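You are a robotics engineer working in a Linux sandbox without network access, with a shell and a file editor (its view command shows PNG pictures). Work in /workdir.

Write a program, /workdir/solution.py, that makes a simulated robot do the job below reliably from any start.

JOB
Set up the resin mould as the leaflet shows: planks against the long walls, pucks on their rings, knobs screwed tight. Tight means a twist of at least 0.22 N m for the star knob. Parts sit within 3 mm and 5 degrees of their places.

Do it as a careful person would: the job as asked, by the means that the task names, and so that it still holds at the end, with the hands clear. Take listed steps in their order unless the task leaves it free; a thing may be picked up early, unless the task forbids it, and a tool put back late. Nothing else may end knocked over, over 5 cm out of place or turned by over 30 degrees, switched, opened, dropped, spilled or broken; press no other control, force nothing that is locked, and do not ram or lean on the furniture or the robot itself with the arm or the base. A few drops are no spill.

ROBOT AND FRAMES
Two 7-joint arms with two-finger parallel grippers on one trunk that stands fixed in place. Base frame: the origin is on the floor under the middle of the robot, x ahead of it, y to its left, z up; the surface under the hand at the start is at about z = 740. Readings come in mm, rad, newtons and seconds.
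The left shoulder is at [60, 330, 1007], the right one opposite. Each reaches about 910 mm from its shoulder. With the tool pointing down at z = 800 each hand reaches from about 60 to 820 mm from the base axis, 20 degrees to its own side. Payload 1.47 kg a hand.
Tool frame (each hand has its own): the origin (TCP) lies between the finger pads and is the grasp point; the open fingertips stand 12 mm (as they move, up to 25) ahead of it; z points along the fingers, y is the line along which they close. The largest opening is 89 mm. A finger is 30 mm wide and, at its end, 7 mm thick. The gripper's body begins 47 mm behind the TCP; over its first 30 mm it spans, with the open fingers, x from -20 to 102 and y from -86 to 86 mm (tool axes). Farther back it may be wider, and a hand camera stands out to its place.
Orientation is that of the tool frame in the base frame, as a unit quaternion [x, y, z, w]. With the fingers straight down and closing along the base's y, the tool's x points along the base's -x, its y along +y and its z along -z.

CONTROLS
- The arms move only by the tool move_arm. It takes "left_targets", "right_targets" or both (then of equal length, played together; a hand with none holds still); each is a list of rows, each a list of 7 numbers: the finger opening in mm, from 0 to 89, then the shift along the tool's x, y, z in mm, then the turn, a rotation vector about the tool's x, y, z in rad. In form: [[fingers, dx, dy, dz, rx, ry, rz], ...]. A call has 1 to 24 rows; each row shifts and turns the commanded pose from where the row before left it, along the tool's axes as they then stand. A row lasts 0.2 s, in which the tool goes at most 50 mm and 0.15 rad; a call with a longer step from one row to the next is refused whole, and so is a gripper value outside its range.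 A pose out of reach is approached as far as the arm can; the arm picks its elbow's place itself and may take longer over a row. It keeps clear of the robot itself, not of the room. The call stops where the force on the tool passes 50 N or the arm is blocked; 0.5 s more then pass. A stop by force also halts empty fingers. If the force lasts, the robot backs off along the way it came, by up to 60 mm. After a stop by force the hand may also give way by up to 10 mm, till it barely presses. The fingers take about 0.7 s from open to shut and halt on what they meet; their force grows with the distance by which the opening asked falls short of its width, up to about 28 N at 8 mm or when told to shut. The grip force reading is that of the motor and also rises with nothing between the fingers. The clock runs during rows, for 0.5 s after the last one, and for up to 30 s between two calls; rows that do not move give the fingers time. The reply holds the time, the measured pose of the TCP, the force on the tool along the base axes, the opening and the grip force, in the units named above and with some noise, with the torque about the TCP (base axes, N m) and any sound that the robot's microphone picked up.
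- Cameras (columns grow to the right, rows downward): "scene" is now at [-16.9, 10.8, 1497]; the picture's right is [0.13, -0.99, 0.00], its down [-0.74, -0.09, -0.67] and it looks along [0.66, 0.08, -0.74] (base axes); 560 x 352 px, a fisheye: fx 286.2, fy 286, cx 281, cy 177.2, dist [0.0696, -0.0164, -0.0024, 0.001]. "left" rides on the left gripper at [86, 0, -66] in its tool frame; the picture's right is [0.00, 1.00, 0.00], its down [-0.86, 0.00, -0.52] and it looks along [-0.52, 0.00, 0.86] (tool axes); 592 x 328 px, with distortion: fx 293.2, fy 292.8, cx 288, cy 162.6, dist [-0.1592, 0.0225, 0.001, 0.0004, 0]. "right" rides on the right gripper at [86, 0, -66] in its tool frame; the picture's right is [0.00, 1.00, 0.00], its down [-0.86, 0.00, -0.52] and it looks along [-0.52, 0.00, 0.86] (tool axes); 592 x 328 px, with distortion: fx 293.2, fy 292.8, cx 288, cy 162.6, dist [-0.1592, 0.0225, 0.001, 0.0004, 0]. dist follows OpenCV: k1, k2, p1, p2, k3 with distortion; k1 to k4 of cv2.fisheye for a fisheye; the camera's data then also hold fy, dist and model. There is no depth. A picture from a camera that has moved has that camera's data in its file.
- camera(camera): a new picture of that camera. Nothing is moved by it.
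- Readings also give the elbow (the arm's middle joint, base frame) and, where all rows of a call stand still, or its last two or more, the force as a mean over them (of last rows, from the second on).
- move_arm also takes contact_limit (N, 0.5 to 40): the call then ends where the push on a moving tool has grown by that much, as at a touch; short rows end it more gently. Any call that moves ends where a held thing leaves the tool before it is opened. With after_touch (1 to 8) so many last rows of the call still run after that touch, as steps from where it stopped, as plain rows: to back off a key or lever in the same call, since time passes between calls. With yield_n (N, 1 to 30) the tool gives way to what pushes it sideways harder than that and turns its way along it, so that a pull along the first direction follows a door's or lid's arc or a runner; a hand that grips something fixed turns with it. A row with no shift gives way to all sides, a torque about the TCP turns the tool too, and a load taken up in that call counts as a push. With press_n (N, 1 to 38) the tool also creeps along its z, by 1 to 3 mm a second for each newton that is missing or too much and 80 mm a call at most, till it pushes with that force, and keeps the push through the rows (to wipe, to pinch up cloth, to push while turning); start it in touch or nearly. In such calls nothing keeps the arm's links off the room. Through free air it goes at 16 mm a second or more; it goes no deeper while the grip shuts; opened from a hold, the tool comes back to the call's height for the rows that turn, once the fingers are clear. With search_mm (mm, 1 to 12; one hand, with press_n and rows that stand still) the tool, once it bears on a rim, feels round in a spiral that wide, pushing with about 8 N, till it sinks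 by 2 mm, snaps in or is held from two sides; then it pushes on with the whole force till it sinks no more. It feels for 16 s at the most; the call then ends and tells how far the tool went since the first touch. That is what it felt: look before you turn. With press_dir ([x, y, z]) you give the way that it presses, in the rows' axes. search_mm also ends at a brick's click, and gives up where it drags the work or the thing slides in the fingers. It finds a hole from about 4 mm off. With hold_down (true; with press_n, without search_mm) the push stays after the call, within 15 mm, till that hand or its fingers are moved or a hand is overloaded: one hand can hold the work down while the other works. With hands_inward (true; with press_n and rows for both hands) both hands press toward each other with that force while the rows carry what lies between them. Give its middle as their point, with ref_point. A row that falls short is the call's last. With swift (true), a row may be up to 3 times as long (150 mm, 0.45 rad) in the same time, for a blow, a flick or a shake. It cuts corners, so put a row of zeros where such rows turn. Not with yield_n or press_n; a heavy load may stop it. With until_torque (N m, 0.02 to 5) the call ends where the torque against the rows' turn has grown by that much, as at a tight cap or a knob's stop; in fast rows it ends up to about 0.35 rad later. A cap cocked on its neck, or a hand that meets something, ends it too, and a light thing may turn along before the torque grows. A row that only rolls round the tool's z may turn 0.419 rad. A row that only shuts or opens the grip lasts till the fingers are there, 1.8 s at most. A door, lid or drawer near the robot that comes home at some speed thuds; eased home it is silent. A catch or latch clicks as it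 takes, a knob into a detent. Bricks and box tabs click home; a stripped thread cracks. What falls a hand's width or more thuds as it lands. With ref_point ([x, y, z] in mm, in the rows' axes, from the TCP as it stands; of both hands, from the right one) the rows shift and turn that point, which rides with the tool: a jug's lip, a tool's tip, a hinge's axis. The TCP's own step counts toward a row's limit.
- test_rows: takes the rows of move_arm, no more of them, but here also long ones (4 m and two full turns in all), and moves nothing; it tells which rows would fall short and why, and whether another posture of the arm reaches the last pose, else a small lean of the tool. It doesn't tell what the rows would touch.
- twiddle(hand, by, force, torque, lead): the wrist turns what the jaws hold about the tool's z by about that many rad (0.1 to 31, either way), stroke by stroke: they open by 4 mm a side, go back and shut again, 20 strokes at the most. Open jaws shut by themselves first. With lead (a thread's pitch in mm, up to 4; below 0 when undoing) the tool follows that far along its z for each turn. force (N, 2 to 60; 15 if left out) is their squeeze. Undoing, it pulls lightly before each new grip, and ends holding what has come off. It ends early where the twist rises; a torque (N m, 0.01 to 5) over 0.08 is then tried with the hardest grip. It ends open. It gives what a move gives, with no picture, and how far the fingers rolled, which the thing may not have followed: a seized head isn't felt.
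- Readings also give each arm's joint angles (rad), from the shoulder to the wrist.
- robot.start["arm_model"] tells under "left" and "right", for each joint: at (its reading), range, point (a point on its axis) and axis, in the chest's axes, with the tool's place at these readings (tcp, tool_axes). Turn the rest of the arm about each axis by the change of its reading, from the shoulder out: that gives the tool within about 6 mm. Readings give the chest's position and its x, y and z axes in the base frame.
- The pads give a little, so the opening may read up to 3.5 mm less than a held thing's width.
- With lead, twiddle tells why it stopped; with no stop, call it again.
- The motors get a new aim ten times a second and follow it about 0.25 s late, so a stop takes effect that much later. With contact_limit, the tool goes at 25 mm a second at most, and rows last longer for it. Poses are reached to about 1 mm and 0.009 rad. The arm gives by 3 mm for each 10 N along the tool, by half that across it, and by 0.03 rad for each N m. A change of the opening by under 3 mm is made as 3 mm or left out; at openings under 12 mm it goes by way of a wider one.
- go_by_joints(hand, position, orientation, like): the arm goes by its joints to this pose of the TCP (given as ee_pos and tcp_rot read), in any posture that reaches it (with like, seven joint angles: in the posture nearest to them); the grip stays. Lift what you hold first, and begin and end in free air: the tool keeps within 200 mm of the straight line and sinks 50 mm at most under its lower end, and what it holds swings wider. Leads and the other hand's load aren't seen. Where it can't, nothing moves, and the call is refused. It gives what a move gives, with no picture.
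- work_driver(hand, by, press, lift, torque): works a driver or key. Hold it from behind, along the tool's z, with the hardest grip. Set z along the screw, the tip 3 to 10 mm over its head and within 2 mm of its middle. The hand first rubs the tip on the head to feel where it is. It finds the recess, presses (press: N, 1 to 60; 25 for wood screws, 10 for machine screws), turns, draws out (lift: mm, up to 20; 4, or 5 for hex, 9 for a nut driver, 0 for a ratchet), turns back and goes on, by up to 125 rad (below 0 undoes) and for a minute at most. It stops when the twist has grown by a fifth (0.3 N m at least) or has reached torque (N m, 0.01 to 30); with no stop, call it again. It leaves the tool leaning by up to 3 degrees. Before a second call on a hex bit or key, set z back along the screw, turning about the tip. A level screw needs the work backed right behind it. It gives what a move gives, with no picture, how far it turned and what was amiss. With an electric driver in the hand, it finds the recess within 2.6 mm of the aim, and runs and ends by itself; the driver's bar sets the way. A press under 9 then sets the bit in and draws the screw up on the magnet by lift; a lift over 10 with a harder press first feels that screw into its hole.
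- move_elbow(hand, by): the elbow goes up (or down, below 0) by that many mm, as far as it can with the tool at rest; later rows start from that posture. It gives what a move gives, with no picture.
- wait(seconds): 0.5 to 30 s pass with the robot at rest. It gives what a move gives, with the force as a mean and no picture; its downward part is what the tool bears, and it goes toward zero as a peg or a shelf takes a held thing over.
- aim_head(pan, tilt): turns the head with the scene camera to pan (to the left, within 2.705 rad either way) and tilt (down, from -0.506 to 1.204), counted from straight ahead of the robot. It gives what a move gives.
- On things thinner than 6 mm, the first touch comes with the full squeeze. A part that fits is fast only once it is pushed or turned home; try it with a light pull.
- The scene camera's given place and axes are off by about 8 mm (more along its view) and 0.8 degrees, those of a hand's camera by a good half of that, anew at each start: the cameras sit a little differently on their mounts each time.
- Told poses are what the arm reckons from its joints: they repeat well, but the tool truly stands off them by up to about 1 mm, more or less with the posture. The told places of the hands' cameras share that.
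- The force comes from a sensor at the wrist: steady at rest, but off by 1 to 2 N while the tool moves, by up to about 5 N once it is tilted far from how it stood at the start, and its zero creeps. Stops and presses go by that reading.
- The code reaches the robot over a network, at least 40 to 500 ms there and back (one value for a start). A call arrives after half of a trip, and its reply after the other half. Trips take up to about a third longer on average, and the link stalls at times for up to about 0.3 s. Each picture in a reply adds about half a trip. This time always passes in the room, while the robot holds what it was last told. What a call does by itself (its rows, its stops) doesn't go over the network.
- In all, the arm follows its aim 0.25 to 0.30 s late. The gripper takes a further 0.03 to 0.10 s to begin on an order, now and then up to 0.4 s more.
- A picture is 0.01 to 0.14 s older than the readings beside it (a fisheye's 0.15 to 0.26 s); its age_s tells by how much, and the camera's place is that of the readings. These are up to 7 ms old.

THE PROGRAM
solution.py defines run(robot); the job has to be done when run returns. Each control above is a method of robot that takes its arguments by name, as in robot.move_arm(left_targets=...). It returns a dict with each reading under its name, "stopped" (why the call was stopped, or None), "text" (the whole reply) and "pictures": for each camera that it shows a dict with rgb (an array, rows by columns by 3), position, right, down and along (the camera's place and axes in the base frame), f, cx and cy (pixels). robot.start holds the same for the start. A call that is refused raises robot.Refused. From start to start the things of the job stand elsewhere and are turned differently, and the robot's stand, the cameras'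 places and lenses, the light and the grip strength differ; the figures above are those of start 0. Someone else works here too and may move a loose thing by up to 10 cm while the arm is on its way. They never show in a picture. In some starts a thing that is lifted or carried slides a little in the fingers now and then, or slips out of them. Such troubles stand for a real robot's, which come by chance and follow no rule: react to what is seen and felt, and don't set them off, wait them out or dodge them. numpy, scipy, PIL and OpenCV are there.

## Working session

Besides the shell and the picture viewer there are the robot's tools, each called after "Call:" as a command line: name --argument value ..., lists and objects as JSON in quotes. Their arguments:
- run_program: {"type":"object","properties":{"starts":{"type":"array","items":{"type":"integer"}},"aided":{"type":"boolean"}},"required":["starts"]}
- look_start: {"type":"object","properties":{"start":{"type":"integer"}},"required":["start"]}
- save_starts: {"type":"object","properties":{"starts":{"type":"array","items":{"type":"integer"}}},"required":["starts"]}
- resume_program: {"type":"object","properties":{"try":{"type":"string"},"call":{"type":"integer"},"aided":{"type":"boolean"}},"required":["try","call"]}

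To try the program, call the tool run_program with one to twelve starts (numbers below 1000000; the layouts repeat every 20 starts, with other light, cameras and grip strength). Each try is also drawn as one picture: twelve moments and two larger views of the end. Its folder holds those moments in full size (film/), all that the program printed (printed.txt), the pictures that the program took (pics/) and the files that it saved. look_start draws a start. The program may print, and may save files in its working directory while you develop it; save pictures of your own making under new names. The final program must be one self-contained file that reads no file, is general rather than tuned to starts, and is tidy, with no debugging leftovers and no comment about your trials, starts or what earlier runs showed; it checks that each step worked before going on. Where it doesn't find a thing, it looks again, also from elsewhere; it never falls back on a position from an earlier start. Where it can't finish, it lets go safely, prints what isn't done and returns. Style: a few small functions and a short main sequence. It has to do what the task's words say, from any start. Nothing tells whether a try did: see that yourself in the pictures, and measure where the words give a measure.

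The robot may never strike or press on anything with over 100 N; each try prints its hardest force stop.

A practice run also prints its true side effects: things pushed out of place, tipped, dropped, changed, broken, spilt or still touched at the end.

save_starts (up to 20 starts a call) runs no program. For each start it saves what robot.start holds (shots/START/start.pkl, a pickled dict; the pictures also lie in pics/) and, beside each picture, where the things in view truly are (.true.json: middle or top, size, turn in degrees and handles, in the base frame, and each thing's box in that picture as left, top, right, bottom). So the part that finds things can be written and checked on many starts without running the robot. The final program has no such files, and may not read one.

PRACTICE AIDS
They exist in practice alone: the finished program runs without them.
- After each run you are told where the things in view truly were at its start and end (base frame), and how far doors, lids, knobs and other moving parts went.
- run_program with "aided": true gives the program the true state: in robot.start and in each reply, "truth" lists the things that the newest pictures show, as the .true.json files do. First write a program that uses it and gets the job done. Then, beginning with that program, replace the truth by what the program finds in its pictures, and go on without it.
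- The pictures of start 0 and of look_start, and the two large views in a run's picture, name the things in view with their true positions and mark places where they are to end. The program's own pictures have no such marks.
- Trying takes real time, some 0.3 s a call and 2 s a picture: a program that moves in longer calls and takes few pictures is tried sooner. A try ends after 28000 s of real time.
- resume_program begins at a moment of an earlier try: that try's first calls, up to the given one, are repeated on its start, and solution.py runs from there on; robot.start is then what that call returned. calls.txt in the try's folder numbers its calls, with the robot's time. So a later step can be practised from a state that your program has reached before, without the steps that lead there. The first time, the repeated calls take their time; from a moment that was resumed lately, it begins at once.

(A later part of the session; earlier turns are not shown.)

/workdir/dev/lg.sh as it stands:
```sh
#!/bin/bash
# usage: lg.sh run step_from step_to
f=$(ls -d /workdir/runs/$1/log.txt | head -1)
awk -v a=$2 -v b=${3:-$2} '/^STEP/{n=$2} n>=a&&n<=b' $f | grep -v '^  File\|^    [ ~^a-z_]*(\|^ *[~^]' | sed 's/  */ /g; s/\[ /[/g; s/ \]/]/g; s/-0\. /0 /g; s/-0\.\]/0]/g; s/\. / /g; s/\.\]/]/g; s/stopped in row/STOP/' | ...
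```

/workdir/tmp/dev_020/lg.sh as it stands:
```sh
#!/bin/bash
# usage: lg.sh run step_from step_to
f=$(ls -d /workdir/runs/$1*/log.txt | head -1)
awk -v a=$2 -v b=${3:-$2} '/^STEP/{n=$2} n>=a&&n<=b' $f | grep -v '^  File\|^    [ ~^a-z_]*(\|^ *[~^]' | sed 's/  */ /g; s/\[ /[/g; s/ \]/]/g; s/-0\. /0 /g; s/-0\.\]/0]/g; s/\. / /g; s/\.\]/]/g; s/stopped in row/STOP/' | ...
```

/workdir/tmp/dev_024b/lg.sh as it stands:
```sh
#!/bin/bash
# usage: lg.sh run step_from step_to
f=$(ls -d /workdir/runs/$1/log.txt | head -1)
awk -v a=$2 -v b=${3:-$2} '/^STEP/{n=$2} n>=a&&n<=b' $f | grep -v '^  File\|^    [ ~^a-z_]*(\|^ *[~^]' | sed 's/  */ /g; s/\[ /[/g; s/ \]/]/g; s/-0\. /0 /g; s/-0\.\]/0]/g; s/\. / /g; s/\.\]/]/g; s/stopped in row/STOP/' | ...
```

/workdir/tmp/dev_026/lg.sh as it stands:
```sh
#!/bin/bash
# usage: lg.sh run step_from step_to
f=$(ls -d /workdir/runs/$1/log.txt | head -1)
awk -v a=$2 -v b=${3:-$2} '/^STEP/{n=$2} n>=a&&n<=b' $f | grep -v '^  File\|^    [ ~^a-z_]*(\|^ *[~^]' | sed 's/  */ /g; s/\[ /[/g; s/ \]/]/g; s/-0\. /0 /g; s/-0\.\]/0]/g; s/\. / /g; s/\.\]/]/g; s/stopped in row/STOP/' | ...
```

```bash
cd /workdir; dev/lg.sh 029_start64 1 3 | cut -c1-240 | head -120; wc -l dev/p*.py
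```

```text
STEP 1 long wall [76 0] call 52 base [590.7 -43.2 -6]
 way left cost 7.7 grasp [2.4 0 41.1 180 -10 0] goal [76.2 0 12.4 90 0 -4] slack 32 39 24.0 True
 55 l 13 [81.4 257.1 138.1 8.4 -10 0] err [-1.4 0.5 0.5 0.3 0.1 0.2] F [0.3 0 0.2] T [0 4 0] w 23.7 
 58 l 2 [7.2 246.2 138.1 8.4 -10 0] err [1.1 -2 -0.5 0.3 -0.1 -0.2] F [0.6 0.1 0.2] T [-2 10 0] w 23.7 
 refine 16 long wall [-21.3 205.7 0 0.2] moved [4.8 2 -179.1] 0.95
 refine 16 pale plank [-84.3 312.7 0 1.7] moved [-2.5 0.4 0.5] 0.91
 refine 16 long wall [19.8 248.7 0 -172.9] moved [-10.4 -0.7 -1.3] 0.89
 way left cost 5.8 grasp [2.4 0 41.1 180 -10 0] goal [76.2 0 12.4 90 0 -4] slack 34 39 24.0 True
 61 l 1 [17.4 248.4 138.1 7.1 -10 0] err [0 -0.2 0.8 -0.1 -0.1 -0.3] F [0.1 0 0] T [0 2 0] w 23.7 
 62 l 2 [17.4 248.4 93.4 7.1 -10 0] err [-0.4 0.9 -1.2 -0.2 0.4 0.3] F [0.3 0 0] T [1 4 0] w 23.7 
 63 l 11 [17.4 248.4 41.1 7.1 -10 0] err [-0.3 -0.3 -0.2 0.3 -0.2 -0.2] F [0.5 -0.2 0.4] T [2 8 0] w 23.7 
 64 l 1 [17.1 248.1 40.9 7.4 -10.2 -0.2] err [-0.3 0 -0.3 0 0 0] F [-0.1 -0.2 1.7] T [7 17 -2] w 12.0 
 65 l 5 [16.8 248.4 137.6 7.1 -10.2 0] err [0.1 -0.3 0.9 0.2 0 0.2] F [-0.1 0.3 -1.5] T [-4 -1 -2] w 12.0 
 66 l 14 [73.4 3 137.5 -90.7 -10.2 4.1] err [-0.9 0.2 -0.2 -0.2 -0.3 -0.2] F [0.3 0.2 -1.6] T [-2 2 -1] w 12.0 
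 align 17 long wall [0 0.1 0 0 0 0] 0.98 
 align 17 long wall [0 -0.1 3 -0.1 0.6 0.1] 0.98 
 base 17 [-0.9 0.9 0] 0.99 0.99 True
 69 l 4 [72.4 4 69 -90.5 -8.2 4] err [1 0.6 0.9 -0.3 0.3 0.3] F [0.4 0.3 -0.7] T [-3 5 -2] w 12.0 
 70 l 5 [73.1 4 59.1 -90.5 -8.2 4] err [0.1 0.1 -0.3 0.3 0 -0.2] F [0.6 0.4 -0.8] T [-4 1 -5] w 12.0 
 71 l 3 [73.1 0.7 59.1 -90.5 -8.2 4] err [-0.1 0.5 -0.9 0 0.1 0.1] F [2.7 1.7 -1.7] T [3 -8 -6] w 12.0 
 72 l 4 [73.4 2.2 54 -90.7 -10.2 4] err [0.1 -0.2 0.8 0 0.7 0] F [2.8 2 -0.8] T [13 -3 -5] w 12.0 STOP 4 (left ha 
 73 l 1 [73.4 3 54 -90.7 -10.2 4] err [-0.2 -0.5 0.5 -0.1 -0.1 0.3] F [3.4 0.9 -1.2] T [11 -9 -7] w 12.0 
 74 l 9 [73.3 2.5 54.5 -90.7 -10.3 4.4] err [0.1 0.2 -2 0 -0.1 -0.1] F [1.4 2.2 3.5] T [7 -3 -6] w 12.0 
 75 l 1 [73.3 2.7 52.5 -90.7 -10.4 4.3] err [-0.1 -0.1 0 0 0 0] F [0.2 0.2 0.2] T [-2 4 -2] w 18.3 
 76 l 5 [73.5 3 137.6 -90.7 -10.2 4] err [-0.1 -0.2 -3.9 0 -0.2 -0.2] F [0.2 0.3 -0.1] T [-4 3 -1] w 18.3 
 77 l 3 [-41.6 2.8 158.7 -90.7 -10.4 3.8] err [0.1 0.9 0.3 0.2 -0.1 0.1] F [0 0.4 0.4] T [-3 1 -1] w 18.3 
 base 18 [0.1 -0.2 0] 1.0 1.0 True
 align 18 long wall [-0.7 -0.1 0.5 0 -0.1 0.1] 0.92 
check long wall [-0.7 -0.1 0.5 0 -0.1 0.1] 0.92
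STEP 2 long wall [-76 0] call 79 base [590.1 -42.4 -5.9]
 80 l 18 [-306.8 533.5 260 40.9 0 0] err [1 0.6 0.2 0 0.1 -0.2] F [0.5 0.4 0.1] T [-5 7 -1] w 18.3 
TRUE long mould wall [666.0, -52.0, 773.0] -96.0 tilt 0 rel [76 -2 33]
 way left cost 1.7 grasp [0 0 38.9 0 0 0] goal [-76 0 12 -90 0 0] slack 59 68 24.0 True
 84 l 13 [54.6 205.1 135.9 0.1 0 0] err [0.7 1.7 -0.1 0.1 0 0.2] F [0.4 0.4 0.1] T [-6 6 -2] w 24.3 
 87 l 2 [-20.4 205 135.9 0.1 0 0] err [0 -2.1 -0.9 0.1 0 -0.2] F [0.5 0.5 0] T [-7 8 -1] w 24.3 
 refine 21 puck [-194.8 161.1 0 5.9] moved [0 0 0] -0.06
 refine 21 long wall [-20.3 205.1 0 0] moved [0.1 0.1 -0.1] 0.97
 way left cost 0.3 grasp [0 0 38.9 0 0 0] goal [-76 0 12 -90 0 0] slack 59 68 24.0 True
 90 l 1 [-20.3 205.1 135.9 0 0 0] err [0.9 0.4 0 0.3 0 -0.2] F [-0.1 0.2 0] T [-2 -2 -1] w 24.3 
 91 l 2 [-20.3 205.1 91.2 0 0 0] err [-1.2 1.2 1 -0.2 0 0.3] F [0.4 0.3 -0.5] T [-3 6 -1] w 24.3 
 92 l 11 [-20.3 205.1 38.9 0 0 0] err [0.4 0.3 0.2 -0.3 0.1 -0.1] F [0.2 0.6 0] T [-8 2 -1] w 24.3 
 93 l 1 [-19.9 205.4 39.1 -0.3 0.1 -0.1] err [0 0 0.1 0.1 -0.1 0] F [0.2 0.7 0] T [-11 -14 0] w 12.0 
 94 l 5 [-19.9 205.1 136.2 0 0 0] err [-0.5 -0.5 -0.5 0.3 0 0.2] F [0.3 0.5 -1.7] T [-7 5 -2] w 12.0 
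 95 l 13 [-76 -0.4 136.2 -90 0 0] err [-0.1 -0.2 0.8 0.1 -0.2 0] F [0.4 0.5 -1.6] T [-6 6 -1] w 12.0 
 align 22 long wall [0 -0.1 0 -0.1 0 0] 1.0 
 align 22 long wall [0 -0.1 3.7 -0.1 -0.3 0] 1.0 
 base 22 [0.2 -0.1 -0.1] 0.83 0.83 True
 98 l 4 [-75.9 0.7 67.2 -89.9 2 0] err [-0.3 0.3 -0.4 0.1 -0.2 -0.1] F [0.4 0.2 -1.5] T [-2 5 -1] w 12.0 
 99 l 4 [-75.9 0.7 57.2 -89.9 2 0] err [0.2 -0.3 -0.3 0.1 0.3 -0.1] F [0.3 0.6 -1.3] T [-9 6 -2] w 12.0 
 100 l 3 [-75.9 -2.6 57.2 -89.9 2 0] err [0.5 1.1 -0.3 0 0 -0.2] F [0.2 2.6 -1.7] T [7 7 -2] w 12.0 
 101 l 4 [-75.9 -1.2 52.2 -89.9 0 0] err [0.2 -0.1 2.6 0.1 1.1 0.1] F [0.4 2.8 -1.6] T [6 4 -2] w 12.0 STOP 4 (left ha 
 102 l 17 [-75.9 -1.2 53.6 -89.8 1.1 0.1] err [-0.2 -0.6 -0.2 0 -0.5 0] F [0.5 2.8 -2.2] T [14 -1 2] w 12.0 
 103 l 2 [-75.9 -1.2 52.2 -89.9 0 0] err [-0.2 0.1 0.6 -0.1 -0.4 0.3] F [0.7 2.2 -1.4] T [-8 10 15] w 12.0 
 104 l 1 [-75.9 -0.4 52.2 -89.9 0 0] err [-0.1 -1 0.2 0 0 -0.3] F [0.9 1.1 -1.3] T [-11 3 7] w 12.0 
 105 l 9 [-75.9 -1.4 52.4 -89.9 0 -0.3] err [0.3 -0.1 -1.4 0 0 0] F [-0.9 2.5 3.8] T [-10 13 2] w 12.0 
 106 l 1 [-75.6 -1.5 51 -89.9 0 -0.3] err [0 0.1 0 0 0 0] F [0.6 0.3 0] T [-5 9 -1] w 18.3 
 107 l 5 [-75.9 -0.4 136.2 -89.9 0 0] err [-1.3 0.4 -3.3 0 0 0.4] F [0.3 0.4 0.1] T [-5 4 -1] w 18.3 
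 108 l 3 [37.8 0 157.9 -89.9 0 0.3] err [1.1 -1 0.5 -0.2 0 -0.2] F [-0.1 0.8 0.3] T [-11 0 0] w 18.3 
 base 23 [-0.2 -1.4 0.1] 0.93 0.93 True
 align 23 long wall [0 0 0.6 0 -0.1 0.1] 0.98 
check long wall [0 0 0.6 0 -0.1 0.1] 0.98
STEP 3 short wall [0 126] call 110 base [590 -43.8 -5.9]
 111 l 18 [-306.5 535.2 260 40.9 0 0] err [0.4 0.7 0.4 0 0.1 0.3] F [0.3 0 0.1] T [0 5 -1] w 18.3 
TRUE long mould wall [515.0, -37.0, 773.0] -96.0 tilt 0 rel [-75 -1 33]
 way right cost 2.6 grasp [8 0 36.9 0 0 0] goal [0 126 12 180 0 0] slack 47 43 24.0 True
 114 r 6 [-35.5 -543.8 133.9 -11.4 0 0] err [0.6 0.6 -0.4 0 0.5 -0.1] F [-0.3 0.1 0.4] T [-1 -6 0] w 23.7 
 117 r 2 [-25.7 -494.8 133.9 -11.4 0 0] err [-0.2 -1 0.8 -0.1 -0.2 0] F [0.1 -0.3 -0.2] T [5 1 0] w 23.7 
 refine 26 bow tie [-140.1 -416 0 135.3] moved [2 1.1 -0.5] 0.92
 refine 26 short wall [-39.4 -491 0 169.3] moved [6.2 -1 0.7] 0.92
 way right cost 2.1 grasp [8 0 36.9 0 0 0] goal [0 126 12 180 0 0] slack 46 43 24.0 True
 120 r 1 [-31.5 -492.5 133.9 -10.7 0 0] err [0.5 -0.6 -0.4 -0.2 -0.2 0] F [-0.1 -0.2 0.3] T [5 -3 1] w 23.7 
 121 r 2 [-31.5 -492.5 89.2 -10.7 0 0] err [-0.1 0.5 0.5 0.2 0.1 -0.1] F [0 -0.3 0.2] T [4 1 0] w 24.0 
 122 r 11 [-31.5 -492.5 36.9 -10.7 0 0] err [-0.5 0.7 -1.1 -0.4 0.2 -0.1] F [0 0.2 0.4] T [-1 0 0] w 23.7 
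 123 r 1 [-32.1 -491.8 35.8 -11 0.2 -0.1] err [0.1 0 0.4 0.1 -0.1 0] F [0.1 0.2 0.6] T [0 -2 2] w 12.0 
 124 r 5 [-32.1 -492.4 133.2 -10.7 0.1 0] err [-0.1 -0.1 0.3 0.1 -0.1 -0.1] F [-0.3 -0.3 -0.4] T [7 -5 0] w 12.0 
 126 r 26 [-7.4 126 133.2 -180 0.1 0] err [0.6 -0.2 0.9 0 -0.1 -0.3] F [-0.8 -0.2 -0.3] T [4 -12 0] w 12.0 
 align 27 short wall [0.3 0.1 0 -0.1 0 0] 1.0 
 align 27 short wall [0.3 0 2.8 0 -1.3 0] 0.95 
 base 27 [1 -0.9 0] 0.95 0.95 True
 129 r 2 [-8 126.1 99.7 -179.9 4 0] err [0 0 1.2 -0.1 0.2 0] F [-0.7 0.1 -0.4] T [-1 -9 0] w 12.0 
 130 r 6 [-8 126.1 87.7 -179.9 4 0] err [-0.3 -0.3 -1.1 -0.1 0.1 0.1] F [-0.5 -0.1 -0.5] T [3 -6 1] w 12.0 
 131 r 2 [-11 126.1 87.7 -179.9 4 0] err [-0.5 0.2 0.8 -0.1 0.2 0.1] F [0 0.1 -0.6] T [-3 0 2] w 12.0 
 132 r 8 [-8.3 126.1 83.2 -179.9 0 0] err [-1.1 0.7 4.5 0.4 1.9 0.2] F [0 -0.5 2.3] T [-3 -25 -3] w 12.0 STOP 6 (right h 
 133 r 17 [-8.3 126.1 86.5 -179.5 2 0.3] err [-0.7 0 0.5 0 -0.4 -0.2] F [-0.2 0.3 3.3] T [5 -36 4] w 12.0 
 134 r 3 [-8.3 126.1 83.2 -179.9 0 0] err [0 0.2 0.3 0.1 0.2 0] F [-0.4 0.3 3.4] T [1 -35 3] w 12.0 
 135 r 1 [-7.1 126.1 83.2 -179.9 0 0] err [-0.3 0.5 0.1 0.1 0.1 0] F [-1.5 -0.2 3.7] T [-3 -32 2] w 12.0 
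 136 r 7 [-7.1 126.1 56.2 -179.9 0 0] err [-0.1 -0.3 8.2 -0.3 -0.4 -0.2] F [-0.5 0.8 1.2] T [1 -1 -1] w 12.0 STOP 7 (right h 
 137 r 9 [-7.2 125.8 64.4 179.8 -0.4 -0.2] err [0.4 -0.4 0.1 -0.1 0 0.3] F [-0.5 1.2 4.1] T [7 -19 -4] w 12.0 
 138 r 17 [-6.8 125.4 64.5 179.7 -0.3 0.1] err [-0.3 0.1 -0.1 -0.1 -0.1 0] F [-1.9 0.9 5.1] T [8 -19 -9] w 12.0 
 139 r 17 [-7.1 125.5 64.4 179.5 -0.5 0.1] err [0.7 -0.2 0.1 0 0.1 -0.1] F [-0.1 0.1 4.8] T [7 -2 -4] w 12.0 
 140 r 17 [-6.3 125.3 64.5 179.5 -0.3 0] err [-0.5 -0.2 -0.1 -0.1 0 -0.1] F [-1.9 0.7 5.2] T [8 -4 -13] w 12.0 
TROUBLE the part doesn't go home
DO recover
 141 l 1 [-306.7 537 260.4 40.9 0.1 0.3] err [-0.1 -0.5 0 0 -0.1 -0.1] F [0.4 0.4 0.1] T [-7 6 -1] w 18.3 
 142 r 4 [-6.8 125.1 137 179.4 -0.3 -0.1] err [-0.2 0.1 -3.6 0.2 -0.2 0.2] F [0 -0.1 -0.6] T [2 0 0] w 12.0 
DO put_aside
 144 r 26 [-33.7 -491.5 133.2 -10.6 0 0] err [0 -0.1 -0.1 0.1 -0.2 0] F [-0.1 -0.1 -0.4] T [2 -2 0] w 12.0 
 145 r 4 [-33.7 -491.5 56.2 -10.6 0 0] err [0.5 0.3 -0.6 -0.3 0.1 0] F [-0.4 0.1 -0.3] T [-1 -6 0] w 12.0 
 146 r 10 [-33.7 -491.5 32.2 -10.6 0 0] err [0.6 0.1 20.6 -0.3 0.1 0] F [-0.5 0 0.7] T [0 -8 0] w 12.0 STOP 3 (right h 
 147 r 1 [-33.1 -491.4 52.8 -10.9 0.1 0] err [0 0 0 0 0 0] F [-0.2 -0.2 0.3] T [3 -4 1] w 18.0 
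 148 r 5 [-33.7 -491.5 133.2 -10.6 0 0] err [0 -0.1 0.4 0.3 0.1 0] F [0.3 0 0.2] T [0 4 0] w 18.0 
 149 r 6 [-201 -498.3 260 -29.1 0 0] err [-0.8 -0.3 -0.4 0.2 -0.1 0] F [-0.4 0 0.3] T [1 -4 0] w 18.0 
TRUE long mould wall [512.0, -37.0, 774.0] -96.0 tilt 10 rel [-79 0 34]
TRUE short mould wall [509.0, -531.0, 761.0] -17.0 tilt 0 rel [-32 -492 21]
 base 28 [-0.4 0.2 0.2] 0.7 0.7 True
STEP 3 short wall [0 126] call 151 base [590.5 -44.6 -5.7]
 way right cost 2.5 grasp [8 0 36.9 0 0 0] goal [0 126 12 180 0 0] slack 46 43 24.0 True
 154 r 6 [-43.2 -540.8 133.9 -10.9 0 0] err [0.6 -0.7 -1.2 -0.4 0.5 0.2] F [-0.4 0.1 0.4] T [0 -5 0] w 24.0 
 157 r 2 [-33.8 -491.7 133.9 -10.9 0 0] err [-0.1 0.6 0.8 0.2 -0.4 -0.2] F [-0.3 -0.1 0.5] T [3 -5 0] w 24.0 
 refine 31 bow tie [-142.3 -414.6 0 135] moved [4.5 -0.9 -0.7] 0.93
 refine 31 short wall [-32.5 -491.3 0 -11.1] moved [9.2 0.6 -0.3] 0.93
 way right cost 2.0 grasp [8 0 36.9 0 0 0] goal [0 126 12 180 0 0] slack 47 43 24.0 True
 160 r 1 [-24.6 -492.9 133.9 -11.1 0 0] err [0.2 -0.6 -0.9 0 0.4 0.2] F [-0.2 -0.2 0] T [4 -3 0] w 24.0 
 161 r 2 [-24.6 -492.9 89.2 -11.1 0 0] err [0 0.2 1.9 0 -0.4 -0.1] F [0.2 -0.2 0.6] T [4 0 0] w 24.0 
 162 r 11 [-24.6 -492.9 36.9 -11.1 0 0] err [0.2 0.1 -1.1 0 -0.1 -0.1] F [-0.3 0.4 0.3] T [-4 -5 0] w 24.0 
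 163 r 1 [-24.4 -492.8 35.8 -11.1 -0.1 -0.1] err [0.2 -0.1 0.2 0 -0.1 0] F [-0.3 0.5 0.2] T [-6 -6 0] w 12.0 
 164 r 5 [-24.2 -492.9 133 -11.1 -0.2 0] err [0.3 -0.3 0.1 0 0.4 0.1] F [-0.3 -0.4 -0.5] T [8 -6 1] w 12.0 
 166 r 26 [-8.4 126 133 180 -0.2 0] err [1.4 0.8 0.1 -0.3 0 0.1] F [0.1 0.1 -0.1] T [0 -1 0] w 12.0 
 align 32 short wall [0.5 0.2 -0.1 0 0 -0.1] 0.45 
 align 32 short wall [0.4 0 -1.1 0 -3 0] 0.92 
  225 dev/p1_geometry.py
  280 dev/p2_vision.py
   98 dev/p3_hand.py
  155 dev/p4_plan.py
  186 dev/p5_bench.py
  195 dev/p6_steps.py
  141 dev/p7_fit.py
   95 dev/p8_knobs.py
  138 dev/p9_job.py
 1513 total
```

```bash
cd /workdir; cat dev/p1_geometry.py dev/p2_vision.py
```

```text
"""Sets up the resin mould: walls, planks, bow tie, pucks, clamp bars and star knobs, in the leaflet's order.

Lengths are in mm and angles in degrees. A pose is a 4x4 matrix. A part's frame lies in the middle of its
underside, x along its length. The hand's frame is the tool's, turned so that z points up to the wrist.
"""
from contextlib import suppress
from dataclasses import dataclass, field, replace
from functools import cached_property
from itertools import islice, product, starmap

import cv2
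import numpy as np
from numpy.linalg import inv, norm
from scipy import ndimage
from scipy.spatial.transform import Rotation

TABLE = 740.0


class Trouble(Exception):
    """An attempt at a step failed."""


# ---------------------------------------------------------------- poses and boxes

def frame(x=0.0, y=0.0, z=0.0, yaw=0.0, pitch=0.0, roll=0.0):
    pose = np.eye(4)
    pose[:3, :3] = Rotation.from_euler("ZYX", [yaw, pitch, roll], degrees=True).as_matrix()
    pose[:3, 3] = x, y, z
    return pose


def numbers(pose):
    """The arguments of frame() that give this pose."""
    return np.r_[pose[:3, 3], Rotation.from_matrix(pose[:3, :3]).as_euler("ZYX", degrees=True)]


def apply(pose, points):
    return np.asarray(points, float) @ pose[:3, :3].T + pose[:3, 3]


def wrap(angle):
    return (angle + 180.0) % 360.0 - 180.0


def unit(vectors):
    return vectors / (norm(vectors, axis=-1, keepdims=True) + 1e-12)


def box(x0, x1, y0, y1, z0, z1):
    """A box, as the matrix that maps the cube from -1 to 1 onto it."""
    middle = frame((x0 + x1) / 2, (y0 + y1) / 2, (z0 + z1) / 2)
    return middle @ np.diag([abs(x1 - x0) / 2, abs(y1 - y0) / 2, abs(z1 - z0) / 2, 1])


def gap(some, others):
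    """The least distance between two sets of boxes, below 0 where they overlap."""
    a, b = np.broadcast_arrays(np.array(some)[:, None], np.array(others)[None])
    sides = np.concatenate([a[..., :3, :3], b[..., :3, :3]], -1).swapaxes(-1, -2)
    crossed = np.cross(sides[..., :3, None, :], sides[..., None, 3:, :]).reshape(*a.shape[:2], 9, 3)
    axes = unit(np.concatenate([sides, crossed + 1e-6], -2))
    apart = np.abs(axes @ (a - b)[..., :3, 3:]).sum(-1) - np.abs(axes @ sides.swapaxes(-1, -2)).sum(-1)
    return apart.max(-1).min()


def hidden(points, eye, boxes):
    """Which of the points a box hides from the eye."""
    result = np.zeros(len(points), bool)
    for to_cube in map(inv, boxes):
        start = apply(to_cube, eye)
        step = apply(to_cube, points) - start + 1e-9
        low, high = (-1 - start) / step, (1 - start) / step
        enter, leave = np.minimum(low, high).max(1), np.maximum(low, high).min(1)
        result |= (enter < leave) & (enter < 0.995) & (leave > 0)
    return result


def tip_reach(opening):
    """How far the fingertips stand ahead of the grasp point."""
    return np.sqrt(55.0 ** 2 - (opening / 2 - 9) ** 2) - 30


def hand_boxes(opening):
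    """Pads, finger backs, knuckles and links, then the gripper's body and its camera."""
    pad, tip = opening / 2, -tip_reach(opening)
    finger = [(15, 0, 7, 0, 38), (12, 7, 13.5, 10, 38), (15, 0, 18, 38, 55), (9, 18, 52, 54, 95)]
    boxes = [box(-x, x, side * (pad + y0), side * (pad + y1), tip + z0, tip + z1)
             for x, y0, y1, z0, z1 in finger for side in (1, -1)]
    return np.array(boxes + [box(-22, 32, -56, 56, 47, 80), box(-56, 40, -56, 56, 78, 250),
                             box(70, 104, -18, 18, 58, 110)])


# ---------------------------------------------------------------- the parts

def rectangle(length, width):
    return np.array([(1, -1), (1, 1), (-1, 1), (-1, -1)]) * (length / 2, width / 2)


def circle(radius, x=0.0, y=0.0, lobes=0.0):
    angle = np.linspace(0, 2 * np.pi, 48, endpoint=False)
    return (radius + lobes * np.cos(6 * angle))[:, None] * np.c_[np.cos(angle), np.sin(angle)] + (x, y)


def plank_outline(right, left):
    """The straight edge, and the live edge with its widths at even steps to the right and left of the pocket."""
    stations = np.linspace(119.3, 10.5, len(right))
    return np.vstack([[(119.3, -26)], np.c_[stations, right], [(14.7, 7.3), (-14.7, 7.3)],
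                      np.c_[-stations[::-1], left], [(-119.3, -26)]])


@dataclass(eq=False)
class Kind:
    name: str
    outline: np.ndarray         # of the top face, anticlockwise
    height: float
    colour: tuple               # ranges of purple, blue and brightness against the table's green; one set or two
    turn: int = 180             # the least turn that leaves it unchanged
    foot: float = 0.0           # the height at which its sides end
    plain: bool = True          # whether its sides have the colour of its top
    holes: list = field(default_factory=list)           # outlines on its top
    hub: list = field(default_factory=list)             # outlines on its underside
    lie: np.ndarray = field(default_factory=frame)      # its pose in the part's frame
    stands_as: "Kind" = None                            # what it is before it falls over

    @property
    def half(self):
        return self.outline.max(0)

    def fallen(self, name, lie, turn=360, hub=()):
        return replace(self, name=name, lie=lie, turn=turn, hub=list(hub), stands_as=self)


RED = (0.58, 9), (-9, -0.15), (-9, 9)
WHITE = (0.15, 0.65), (-0.33, 0.15), (0.2, 9)
BLACK = (0.15, 0.75), (-0.3, 0.3), (-9, -0.1)
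BRASS = (-9, 0.1), (-9, -0.4), (-9, 9)
SLOT = np.array([(132.5, 6), (132.5, 2), (119.5, 2), (119.5, 6)])
GROOVE = np.array([(82.5, 144.5), (69.5, 144.5), (69.5, 132.5)])
GROOVES = np.vstack([GROOVE, GROOVE[::-1] * (-1, 1), -GROOVE, GROOVE[::-1] * (1, -1)])
RINGS = [circle(14.5, x, -6) for x in (68, -68)]
BASE = Kind("base", rectangle(240, 320), 18, WHITE, plain=False, holes=[GROOVES, rectangle(139, 239)])
LEAFLET = Kind("leaflet", rectangle(420, 30), 0, WHITE)
LONG_WALL = Kind("long wall", np.vstack([[(144, -6), (144, 6)], SLOT, SLOT[::-1] * (-1, 1), [(-144, 6), (-144, -6)]]),
                 41.3, RED, turn=360)
SHORT_WALL = Kind("short wall", rectangle(147, 12), 41.3, RED)
PALE_PLANK = Kind("pale plank", plank_outline([15, 14.3, 13.6, 15.6, 18.6, 21, 25.8, 26.2, 25.6, 26],
                                              [25.4, 24.6, 20.7, 19.2, 19.1, 18.3, 18.5, 19.3, 18.7, 19]),
                  20, ((0.1, 0.55), (-0.9, -0.22), (0.33, 9)), turn=360, plain=False, holes=RINGS)
DARK_PLANK = Kind("dark plank", plank_outline([18.6, 19.8, 19.1, 19, 19.1, 18.6, 19.8, 21.7, 24.1, 26],
                                              [25.5, 26.4, 26, 24.5, 21.5, 17.2, 15, 13.7, 13.3, 15]),
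                  20, ((0.25, 0.9), (-1.0, -0.18), (-9, 0.4)), turn=360, plain=False, holes=RINGS)
BOW_TIE = Kind("bow tie", np.array([(36, -14), (36, 14), (0, 6), (-36, 14), (-36, -14), (0, -6)]), 16,
               ((0.45, 9), (-9, -0.3), (-9, 0.5)))
PUCK = Kind("puck", circle(13.3), 17, ((-9, 9), (0.35, 9), (-9, 9)), turn=15, foot=0.8)
BAR = Kind("clamp bar", rectangle(244, 28), 14, ((0.22, 0.65), (-0.2, 0.2), (0.05, 9)), plain=False,
           holes=[circle(4.8, x) for x in (105, -105)])
KNOB = Kind("star knob", circle(15.9, lobes=-1.7), 21, BLACK + BRASS, turn=60, foot=8.0, holes=[circle(5.15)[4::8]])
WALLS, PLANKS = (LONG_WALL, SHORT_WALL), (PALE_PLANK, DARK_PLANK)
LYING = [Kind("lying " + wall.name, rectangle(2 * wall.half[0], 41.5), 11.5, RED, turn=360, stands_as=wall)
         for wall in WALLS]         # a lying wall's top faces along its y
PUCK_ON_SIDE = PUCK.fallen("puck on its side", frame(z=14, pitch=90) @ frame(z=-8.5))
KNOB_ON_LOBE = KNOB.fallen("tipped star knob", frame(-11, 0, 6.8, pitch=49) @ frame(yaw=30))
KNOB_ON_LOBES = KNOB.fallen("tilted star knob", frame(-9.5, 0, 5.9, pitch=41))
KNOB_ON_SIDE = KNOB.fallen("star knob on its side", frame(z=16, pitch=90) @ frame(z=-14.5, yaw=30), hub=[circle(8)])
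UPTURNED_KNOB = KNOB.fallen("upturned star knob", frame(z=21, pitch=180), turn=60, hub=[circle(8), *KNOB.holes])
FALLEN = LYING + [PUCK_ON_SIDE, KNOB_ON_LOBE, KNOB_ON_LOBES, KNOB_ON_SIDE, UPTURNED_KNOB]
STUDS = [(x, y) for x in (105, -105) for y in (68, -68)]
STUD_TOP = 81.0
TABLE_TOP = box(0, 2000, -2000, 2000, 0, TABLE)


@dataclass(eq=False)
class Part:
    kind: Kind
    pose: np.ndarray
    score: float = 1.0                              # how well the pictures showed it
    fitted: list = field(default_factory=list)      # parts that sit in it, with poses in its frame

    @property
    def upright(self):
        return self.kind.stands_as or self.kind

    def is_raised(self):
        return self.pose[2, 3] > TABLE + 5

    def is_at(self, other):
        return self.upright is other.upright and norm((self.pose - other.pose)[:3, 3]) < 22

    def members(self):
        return [self] + [Part(part.kind, self.pose @ part.pose) for part in self.fitted]

    def area(self, margin=0.0):
        """The corners of its place on the table."""
        return apply(self.pose, np.c_[rectangle(*2 * (self.kind.half + margin)), np.zeros(4)])[:, :2]

    def covers(self, point):
        return cv2.pointPolygonTest(self.area().astype(np.float32), tuple(point), False) > 0

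    def clashes_with(self, other):
        """Whether the other part's middle would lie inside this one."""
        level = abs(other.pose[2, 3] - self.pose[2, 3]) < 3
        return level and other.kind is not LEAFLET and self.covers(other.pose[:2, 3])

    def lies_within(self, outline):
        """How far its corners lie inside an outline."""
        return min(cv2.pointPolygonTest(outline.astype(np.float32), tuple(corner), True) for corner in self.area())

    def rests_on(self, boxes):
        """Whether it lies on one of the boxes, the table or a flat thing on that; a stud is too thin to bear it."""
        broad = [b for b in boxes if norm(b[:3, 0]) > 5]
        return -3 < self.pose[2, 3] - TABLE < 24 or (self.is_raised() and gap(self.boxes(), broad + [TABLE_TOP]) < 13)

    def boxes(self):
        x, y = self.kind.half
        if self.kind is LEAFLET:
            facing = frame(yaw=0 if self.pose[:2, 1] @ self.pose[:2, 3] > 0 else 180)
            return [self.pose @ facing @ frame(0, -y, 0, roll=-22) @ box(-x, x, 0, 6, 0, 300)]
        boxes = [self.kind.lie @ box(-x, x, -y, y, 0, self.kind.height)]
        if self.kind is BASE:
            boxes += [box(x - 4, x + 4, y - 4, y + 4, 0, STUD_TOP) for x, y in STUDS]
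        return list(self.pose @ np.array(boxes + boxes_of(self.fitted)))


def boxes_of(parts):
    return [b for part in parts for b in part.boxes()]


# ---------------------------------------------------------------- seeing

ON_TABLE = np.array([4, 4, 0, 2.5, 0, 0])       # how far a first guess at a pose may be off, in frame()'s terms
MOUNT = np.array([4, 4, 4, 0.6, 0.6, 0.6])
MOUNT_GUESSES = [frame()] + [frame(*guess) for guess in np.random.default_rng(0).normal(size=(11, 6)) * MOUNT]


def camera_pose(data):
    pose = frame(*data["position"])
    pose[:3, :3] = Rotation.from_matrix(np.c_[data["right"], data["down"], data["along"]]).as_matrix()
    return pose


def sample(image, pixels):
    pixels = pixels.astype(np.float32)
    return cv2.remap(image, pixels[..., 0], pixels[..., 1], cv2.INTER_CUBIC, borderMode=cv2.BORDER_REPLICATE)


class Picture:
    def __init__(self, data, pose, hand=None, opening=0.0):
        self.data, self.pose, self.hand = data, pose, hand
        self.rgb = data["rgb"].astype(np.float32)
        self.light = 330 * (self.rgb / 255) ** 1.5
        self.fingers = [] if hand is None else list(hand @ hand_boxes(opening)[:8])

    def project(self, points, shift=np.eye(4)):
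        """The pixels of points, with the camera shifted on its mount."""
        local, k = apply(inv(self.pose @ shift), points), self.data["dist"]
        flat = local[..., :2] / np.maximum(local[..., 2:], 1e-3)
        r2 = np.clip((flat ** 2).sum(-1, keepdims=True), 1e-12, 100)
        if self.data["model"] == "fisheye":
            angle = np.arctan(np.sqrt(r2))
            flat = flat * angle * np.polyval([*k[::-1], 1], angle ** 2) / np.sqrt(r2)
        else:
            skew = np.array([k[3], k[2]])
            flat = flat * (np.polyval([k[4], k[1], k[0], 1], r2) + 2 * (flat @ skew)[..., None]) + r2 * skew
        return flat * (self.data["f"], self.data["fy"]) + (self.data["cx"], self.data["cy"])

    def sees(self, points, boxes=()):
        pixels = self.project(points)
        seen = ((pixels > 3) & (pixels < np.array(self.rgb.shape[1::-1]) - 4)).all(1)
        seen[seen] = ~hidden(points[seen], self.pose[:3, 3], self.fingers + list(boxes))
        return seen

    def tones(self, blur):
        """How purple, blue and bright each pixel is."""
        logs = np.log(cv2.GaussianBlur(self.rgb, (0, 0), blur) + 2)
        return logs @ np.array([(1, -2, 1), (-1, 0, 1), (1 / 3, 1 / 3, 1 / 3)]).T

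    @cached_property
    def green(self):
        """Where the table shows: it is the least purple thing in sight, whatever the camera's colour cast."""
        purple, blue, bright = self.tones(2.0).transpose(2, 0, 1)
        lit = bright > np.log(35)
        table = lit & (purple < np.percentile(purple[lit], 2) + 0.1)
        usual = np.median(purple[table]), np.median(blue[table])
        purple, blue, _ = self.tones(0.9).transpose(2, 0, 1)
        return lit & (purple < usual[0] + 0.2) & (np.abs(blue - usual[1]) < 0.25)

    @cached_property
    def colours(self):
        """The tones of each pixel against those of the table around it."""
        tones = self.tones(0.6)
        sums = np.dstack([tones, np.ones(tones.shape[:2])]) * self.green[..., None]
        sums = cv2.GaussianBlur(sums, (0, 0), 40) + 0.02 * sums.mean((0, 1)) + 1e-9
        return tones - sums[..., :3] / sums[..., 3:]

    def shows(self, kind, points):
        """How well the picture has the kind's colour at these points, from 0 to 1."""
        low, high = np.reshape(np.transpose(kind.colour), (2, -1, 1, 1, 3))
        match = np.clip(0.5 + np.minimum(self.colours - low, high - self.colours).min(3).max(0) / 0.1, 0, 1)
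        return ndimage.map_coordinates(match, self.project(points).T[::-1], order=1)

    def edge_profiles(self, pixels, normals, reach):
        """The strength of edges across each pixel, at half-pixel steps up to reach on either side."""
        across = np.arange(-reach - 0.5, reach + 0.6, 0.5)[:, None] * normals[:, None]
        along = normals[:, None, ::-1] * (1, -1)
        strip = sum(sample(self.light, pixels[:, None] + across + step * along) for step in (-1.2, 0, 1.2)) / 3
        return norm(strip[:, 2:] - strip[:, :-2], axis=2)


def rim(outline, spacing):
    """Evenly spread points on an outline and its directions there."""
    corners = np.vstack([outline, outline[:1]])
    lengths = np.r_[0, np.cumsum(norm(np.diff(corners, axis=0), axis=1))]
    count = round(lengths[-1] / spacing)
    stations = (np.arange(count) + 0.5) * lengths[-1] / count
    side = np.searchsorted(lengths, stations) - 1
    directions = unit(corners[side + 1] - corners[side])
    return corners[side] + (stations - lengths[side])[:, None] * directions, directions


def visible_edges(picture, part, boxes):
    """Points on the part's edges that the picture should show and their directions, in the part's frame."""
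    points, directions, spacing = [], [], 3.0 if part.kind.half[1] > 100 else 1.5
    for kind, pose in [(part.kind, part.kind.lie)] + [(other.kind, other.pose) for other in part.fitted]:
        eye = apply(inv(part.pose @ pose), picture.pose[:3, 3])
        tops, bottoms = product([kind.outline] + kind.holes, [kind.height]), product(kind.hub, [0])
        for outline, z in (kind.outline, kind.foot), *tops, *bottoms:
            at, along = rim(outline, spacing)
            facing = ((eye[:2] - at) * along[:, ::-1] * (1, -1)).sum(1) > 0.15 * abs(eye[2])
            shown = (facing & (outline is kind.outline or z == 0)) | ((eye[2] > z) == (z == kind.height))
            points.append(apply(pose, np.c_[at, np.full(len(at), z)])[shown])
            directions.append(along[shown] @ pose[:3, :2].T)
    points, directions = np.vstack(points), np.vstack(directions)
    seen = picture.sees(apply(part.pose, points), boxes)
    return points[seen], directions[seen]


def edge_evidence(picture, part, state, boxes, reach):
    """For points on a part's edges: the edge profile across each, by how many pixels each entry of the state
    shifts it, and whether it runs along the part."""
    def pixels(state, points):
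        return picture.project(apply(part.pose @ frame(*state[:6]), points), frame(*state[6:]))

    points, directions = visible_edges(picture, replace(part, pose=part.pose @ frame(*state[:6])), boxes)
    at = pixels(state, points)
    normals = unit(pixels(state, points + 0.1 * directions) - at)[:, ::-1] * (1, -1)
    slopes = [((pixels(state + 0.01 * step, points) - at) * normals).sum(1) / 0.01 for step in np.eye(12)]
    profiles = picture.edge_profiles(at, normals, reach) if len(at) else np.zeros((0, 4 * reach + 1))
    return profiles, np.array(slopes).T, np.abs(directions[:, 0]) > 0.7


def best_guess(profiles, slopes, weights, spread):
    """The state that lays most model edges on edges of the picture, by a narrowing random search."""
    random, best = np.random.default_rng(0), np.zeros(12)
    rows, middle = random.choice(len(profiles), 300, p=weights), profiles.shape[1] // 2
    for scale in (1.3, 0.7, 0.35, 0.18, 0.08):
        smooth = ndimage.gaussian_filter1d(profiles / (profiles + 20), 0.5 + 3 * scale, axis=1)
        smooth[:, [0, -1]] = 0
        guesses = best + random.normal(size=(2500, 12)) * spread * scale
        columns = np.clip(np.rint(2 * guesses @ slopes[rows].T).astype(int) + middle, 0, 2 * middle)
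        best = guesses[(smooth[rows, columns].mean(1) - 0.002 * ((guesses / spread) ** 2).sum(1)).argmax()]
    return best


def align(pictures, part, spread, boxes=(), mount=np.zeros(6)):
    """Fits a part's edges to pictures. Gives its pose, the share of its edges found and the camera's shift."""
    state, spread, share = np.zeros(12), np.r_[spread, mount] + 1e-4, 0.0
    for reach in (40, 3, 2, 2, 2):
        evidence = [edge_evidence(picture, part, state, boxes, reach) for picture in pictures]
        profiles, slopes, lengthwise = map(np.concatenate, zip(*evidence))
        if len(profiles) < 15:
            return part.pose, 0.0, np.eye(4)
        votes = 1 / (np.where(lengthwise, lengthwise.sum(), (~lengthwise).sum()) + 20)
        if reach == 40:
            state = best_guess(profiles, slopes, votes / votes.sum(), spread)
            continue
        peak = profiles[:, 1:-1].argmax(1) + 1
        before, top, after = (profiles[np.arange(len(peak)), peak + i] for i in (-1, 0, 1))
        offset = (peak + 0.5 * (before - after) / np.minimum(before - 2 * top + after, -1e-6)) / 2 - reach
        sharp = (top >= np.maximum(before, after)) & (top > 5)
        offset, change = np.where(sharp, offset, 0), np.zeros(12)
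        trust = 60 * len(pictures) * votes * sharp * top / (top + 20)
        for _ in range(5):
            weight = trust / (1 + ((offset - slopes @ change) / (0.2 * reach)) ** 2)
            change = np.linalg.solve(slopes.T * weight @ slopes + np.diag(spread ** -2),
                                     slopes.T * weight @ offset - state / spread ** 2)
        state = state + change
        share = np.average(sharp & (np.abs(offset - slopes @ change) < 1.0), weights=votes)
    return part.pose @ frame(*state[:6]), share, frame(*state[6:])


def beside(outline, distance, z):
    """Points at a height that lie a distance outside an outline."""
    points, directions = rim(outline, 4.0)
    return np.c_[points + distance * directions[:, ::-1] * (1, -1), np.full(len(points), z)]


def colour_fit(pictures, part, boxes):
    """How much better the pictures show a part's colour on it than on the ground around it, 1 at best."""
    on, around = [], []
    for picture, member in product(pictures, part.members()):
        kind, fallen = member.kind, member.kind in FALLEN
        inner = [beside(kind.outline, -3, kind.height + 0.5 - 5 * fallen)] + [beside(o, -2, 2) for o in kind.hub]
        inner, outer = apply(member.pose @ kind.lie, np.vstack(inner)), apply(member.pose, beside(kind.outline, 5, 1))
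        on.extend(picture.shows(kind, inner[picture.sees(inner, boxes if fallen else boxes + part.boxes())]))
        around.extend(picture.shows(kind, outer[picture.sees(outer, boxes + part.boxes())]))
    return sum(on) / (len(on) + 1) - sum(around) / (len(around) + 1)


def refine(pictures, part, boxes, aslant=False):
    """Fits a resting part to pictures, whichever way it is turned. Gives it anew, with a score for the fit."""
    half = part.kind.half
    spread = ON_TABLE * (1.3, 1.3, 0, max(1, 150 / half[0]), 0, 0)
    spread += aslant * np.r_[0, 0, 8, 0, np.clip(150 / half, 4, 12)]

    def fit(turn, pitch):
        turned = Part(part.kind, part.pose @ frame(yaw=turn, pitch=pitch))
        for scale in (1, 1, 0.4) if aslant else (1,):
            turned.pose, share, _ = align(pictures, turned, scale * spread, boxes)
        return replace(turned, score=(share + colour_fit(pictures, turned, boxes)) / 2)

    turns = range(0, part.kind.turn, 30 if half[0] < 20 else 180)
    pitches = (0, -18, 18) if aslant and half[0] > 20 else (0,)
    return max(starmap(fit, product(turns, pitches)), key=lambda fit: fit.score)


def table_outline(picture):
    """The corners of the green table top."""
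    green = ndimage.binary_opening(picture.green, iterations=2)
    _, labels, stats, _ = cv2.connectedComponentsWithStats(green.astype(np.uint8))
    green &= stats[labels, cv2.CC_STAT_AREA] > 500
    cells = np.mgrid[0:1400:5, -1200:1200:5, TABLE:TABLE + 1].reshape(3, -1).T
    cells = cells[picture.sees(cells)]
    column, row = np.rint(picture.project(cells)).astype(int).T
    if green[row, column].sum() < 1000:
        raise Trouble("the table is not in sight")
    return cv2.convexHull(cells[green[row, column], :2].astype(np.float32))[:, 0]


class Finder:
    """Lays pictures onto a grid on the table and finds parts there by their colour and outline."""

    def __init__(self, pictures, area, known=(), boxes=(), level=TABLE):
        self.pictures, self.step = pictures, 3.0 if pictures[0].hand is None else 2.0
        corner = area.min(0) - 240
        grid = np.zeros(((area.max(0) + 240 - corner) / self.step).astype(int), np.uint8)
        cv2.fillConvexPoly(grid, ((area - corner) / self.step)[:, ::-1].astype(np.int32), 1)
        self.shape, self.index = grid.shape, np.flatnonzero(grid)
        self.cells = np.c_[np.argwhere(grid) * self.step + corner, np.full(len(self.index), level)]
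        self.free = np.ones(len(self.cells), bool)
        self.seen = [picture.sees(self.cells + (0, 0, 15), boxes) for picture in pictures]
        for part in known:
            self.strike_out(part)

    def strike_out(self, part):
        self.free &= (np.abs(apply(inv(part.pose), self.cells)[:, :2]) > part.kind.half + 3).any(1)
        if part.kind in (BASE, LEAFLET) and self.pictures[0].hand is None:
            self.free &= ~hidden(self.cells, self.pictures[0].pose[:3, 3], part.boxes())

    def template(self, kind, yaws):
        """The grid steps to probes inside and outside the outline at each turn, and the probes' weights."""
        points, directions = rim(kind.outline, max(4.0, kind.half[0] / 20))
        outward = directions[:, ::-1] * (1, -1)
        weights = 1 + np.abs(outward[:, 0]) * (kind.half[0] / kind.half[1] - 1) / 4
        depth = np.resize([4, max(4, kind.half.min() / 8)], len(points))[:, None] * outward
        probes = np.vstack([points - depth, points + 1.5 * depth]) / self.step
        steps = [np.rint(probes @ frame(yaw=yaw)[:2, :2].T).astype(int) @ (self.shape[1], 1) for yaw in yaws]
        return steps, np.r_[weights, -0.6 * weights] / weights.sum()

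    def find(self, kind, count, yaws=()):
        levels, match = np.linspace(kind.foot, kind.height, 3) if kind.plain else [kind.height], 0.0045
        for picture, seen in zip(self.pictures, self.seen):
            match += seen * np.min([picture.shows(kind, self.cells + (0, 0, z)) for z in levels], axis=0)
        match /= sum(self.seen) + 0.01
        grid, found = np.full(np.prod(self.shape), 0.3, np.float32), []
        yaws = yaws or np.arange(0, kind.turn, min(260 / kind.half[0], 15))
        steps, weights = self.template(kind, yaws)
        while len(found) < count and (match * self.free > 0.5).any():
            grid[self.index] = np.where(self.free, match, 0.3)
            starts = np.flatnonzero(match * self.free > 0.5)
            starts = np.random.default_rng(0).permutation(starts)[:2500]
            scores = np.array([grid[self.index[starts, None] + step] @ weights for step in steps])
            if scores.max() < 0.45:
                break
            yaw, start = np.unravel_index(scores.argmax(), scores.shape)
            found.append(Part(kind, frame(*self.cells[starts[start]], yaws[yaw]), score=scores.max()))
            self.strike_out(found[-1])
        for picture, seen in zip(self.pictures, self.seen):
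            seen &= ~hidden(self.cells + (0, 0, 15), picture.pose[:3, 3], boxes_of(found))
        return found


def fit_mount(pictures, base, mount):
    """Fits the base and a hand camera's mount to its pictures. Gives the share of edges found and both poses."""
    def remount(mount):
        for picture in pictures:
            picture.pose = picture.hand @ mount
        return mount

    remount(mount)
    found = Finder(pictures, base.area(55)).find(BASE, 1, [numbers(base.pose)[3]])
    pose, outline = (found + [base])[0].pose, replace(BASE, holes=[])
    for kind, spread in (outline, 1), (outline, 0.6), (BASE, 0.4), (BASE, 0.4):
        pose, share, shift = align(pictures, Part(kind, pose), ON_TABLE * (spread, spread, 0, 0.4, 0, 0), mount=MOUNT)
        mount = remount(mount @ shift)
    return share, pose, mount
```

```bash
cd /workdir; cat tmp/cases.py dev/lib.py; ls runs/029_start64 runs/029_start64/* | head -40
```

```text
exec(open('dev/lib.py').read())
import re
def bench_of(run,step):
    S=pickle.load(open(f'runs/{run}/states.pkl','rb'))
    n,table,base,shift,hands,loose,placed=S[step]
    b=Bench(FakeRobot(0)); b.table=table; b.base=Part(BASE,base); b.head_shift=shift
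    b.loose,b.base.fitted=[[Part(BYNAME[k],p) for k,p in l if k in BYNAME] for l in (loose,placed)]
    return b
def crop(p,pt,r=45,s=3):
    u=p.project(np.array([pt],float))[0]
    M=np.array([[s,0,s*(r-u[0])],[0,s,s*(r-u[1])]],float)
    return cv2.warpAffine(p.data['rgb'],M,(2*r*s,2*r*s),flags=cv2.INTER_CUBIC)
import pickle,glob,time,sys
for f in sorted(glob.glob('/workdir/dev/p[0-9]_*.py')): exec(compile(open(f).read(),f,'exec'))
np.set_printoptions(suppress=True,precision=2,linewidth=200)
def draw(pic,parts,scale=2,boxes=(),col=(255,0,255)):
    im=cv2.resize(pic.data['rgb'],None,fx=scale,fy=scale,interpolation=cv2.INTER_CUBIC)
    for p in parts:
        P,_=visible_edges(pic,p,boxes)
        if len(P):
            for u in (pic.project(apply(p.pose,P))+.5)*scale-.5: im[int(round(u[1])),int(round(u[0]))]=col
    return im
def save(ims,cols=2,name='a'):
    ims=list(ims)
    h=max(i.shape[0] for i in ims); w=max(i.shape[1] for i in ims)
    ims=[np.pad(i,((0,h-i.shape[0]),(0,w-i.shape[1]),(0,0))) for i in ims]
    while len(ims)%cols: ims.append(ims[0]*0)
    cv2.imwrite(f'/workdir/tmp/{name}.png',np.vstack([np.hstack(ims[i:i+cols]) for i in range(0,len(ims),cols)])[...,::-1])
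BYNAME={k.name:k for k in list(globals().values()) +list(HOLDS) if isinstance(k,Kind)}
def known_of(s):
    table,k=pickle.load(open(f'/workdir/tmp/known{s}.pkl','rb'))
    return table,[Part(BYNAME[n],p) for n,p in k]
class FakeRobot:
    def __init__(s,n=0): s.start=pickle.load(open(f'/workdir/shots/{n}/start.pkl','rb'))
def load(run):
    P,F=pickle.load(open(glob.glob(f'/workdir/runs/{run}/pics.pkl')[0],'rb'))
    return [Picture(*p) for p in P],F
def show(run,ns,scale=1.5,cols=2,crop=None,before=False):
    P,F=load(run); ims=[]
    for n in ns:
        im=cv2.resize(P[n].data['rgb'],None,fx=scale,fy=scale,interpolation=cv2.INTER_CUBIC)
        for f in F:
            if f[0]==n:
                for pose,col in ([(f[2],(0,255,255))] if before else [])+[(f[3],(255,0,255) if BYNAME[f[1]] is BASE else (255,255,0))]:
                    p=Part(BYNAME[f[1]],pose,fitted=[Part(BYNAME[a],b) for a,b in (f[7] if len(f)>7 else [])]); Q,_=visible_edges(P[n],p,f[5])
                    if len(Q):
                        for u in (P[n].project(apply(p.pose,Q))+.5)*scale-.5: cv2.circle(im,(int(round(u[0])),int(round(u[1]))),0 if scale<2 else 1,col,-1)
        if crop: im=im[:,int(crop[0]*scale):int(crop[1]*scale)]
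        ims.append(im)
    save(ims,cols)
runs/029_start64/calls.txt
runs/029_start64/film.png
runs/029_start64/log.txt
runs/029_start64/pics.pkl
runs/029_start64/printed.txt
runs/029_start64/solution.py
runs/029_start64/states.pkl
runs/029_start64/truth.pkl

runs/029_start64:
calls.txt
film
film.png
log.txt
pics
pics.pkl
printed.txt
solution.py
states.pkl
truth.pkl

runs/029_start64/film:
00_0s.png
01_75s.png
02_154s.png
03_234s.png
04_399s.png
05_524s.png
06_669s.png
07_809s.png
08_957s.png
09_1048s.png
10_1140s.png
11_1221s.png

runs/029_start64/pics:
000_left.json
000_left.png
000_right.json
000_right.png
```

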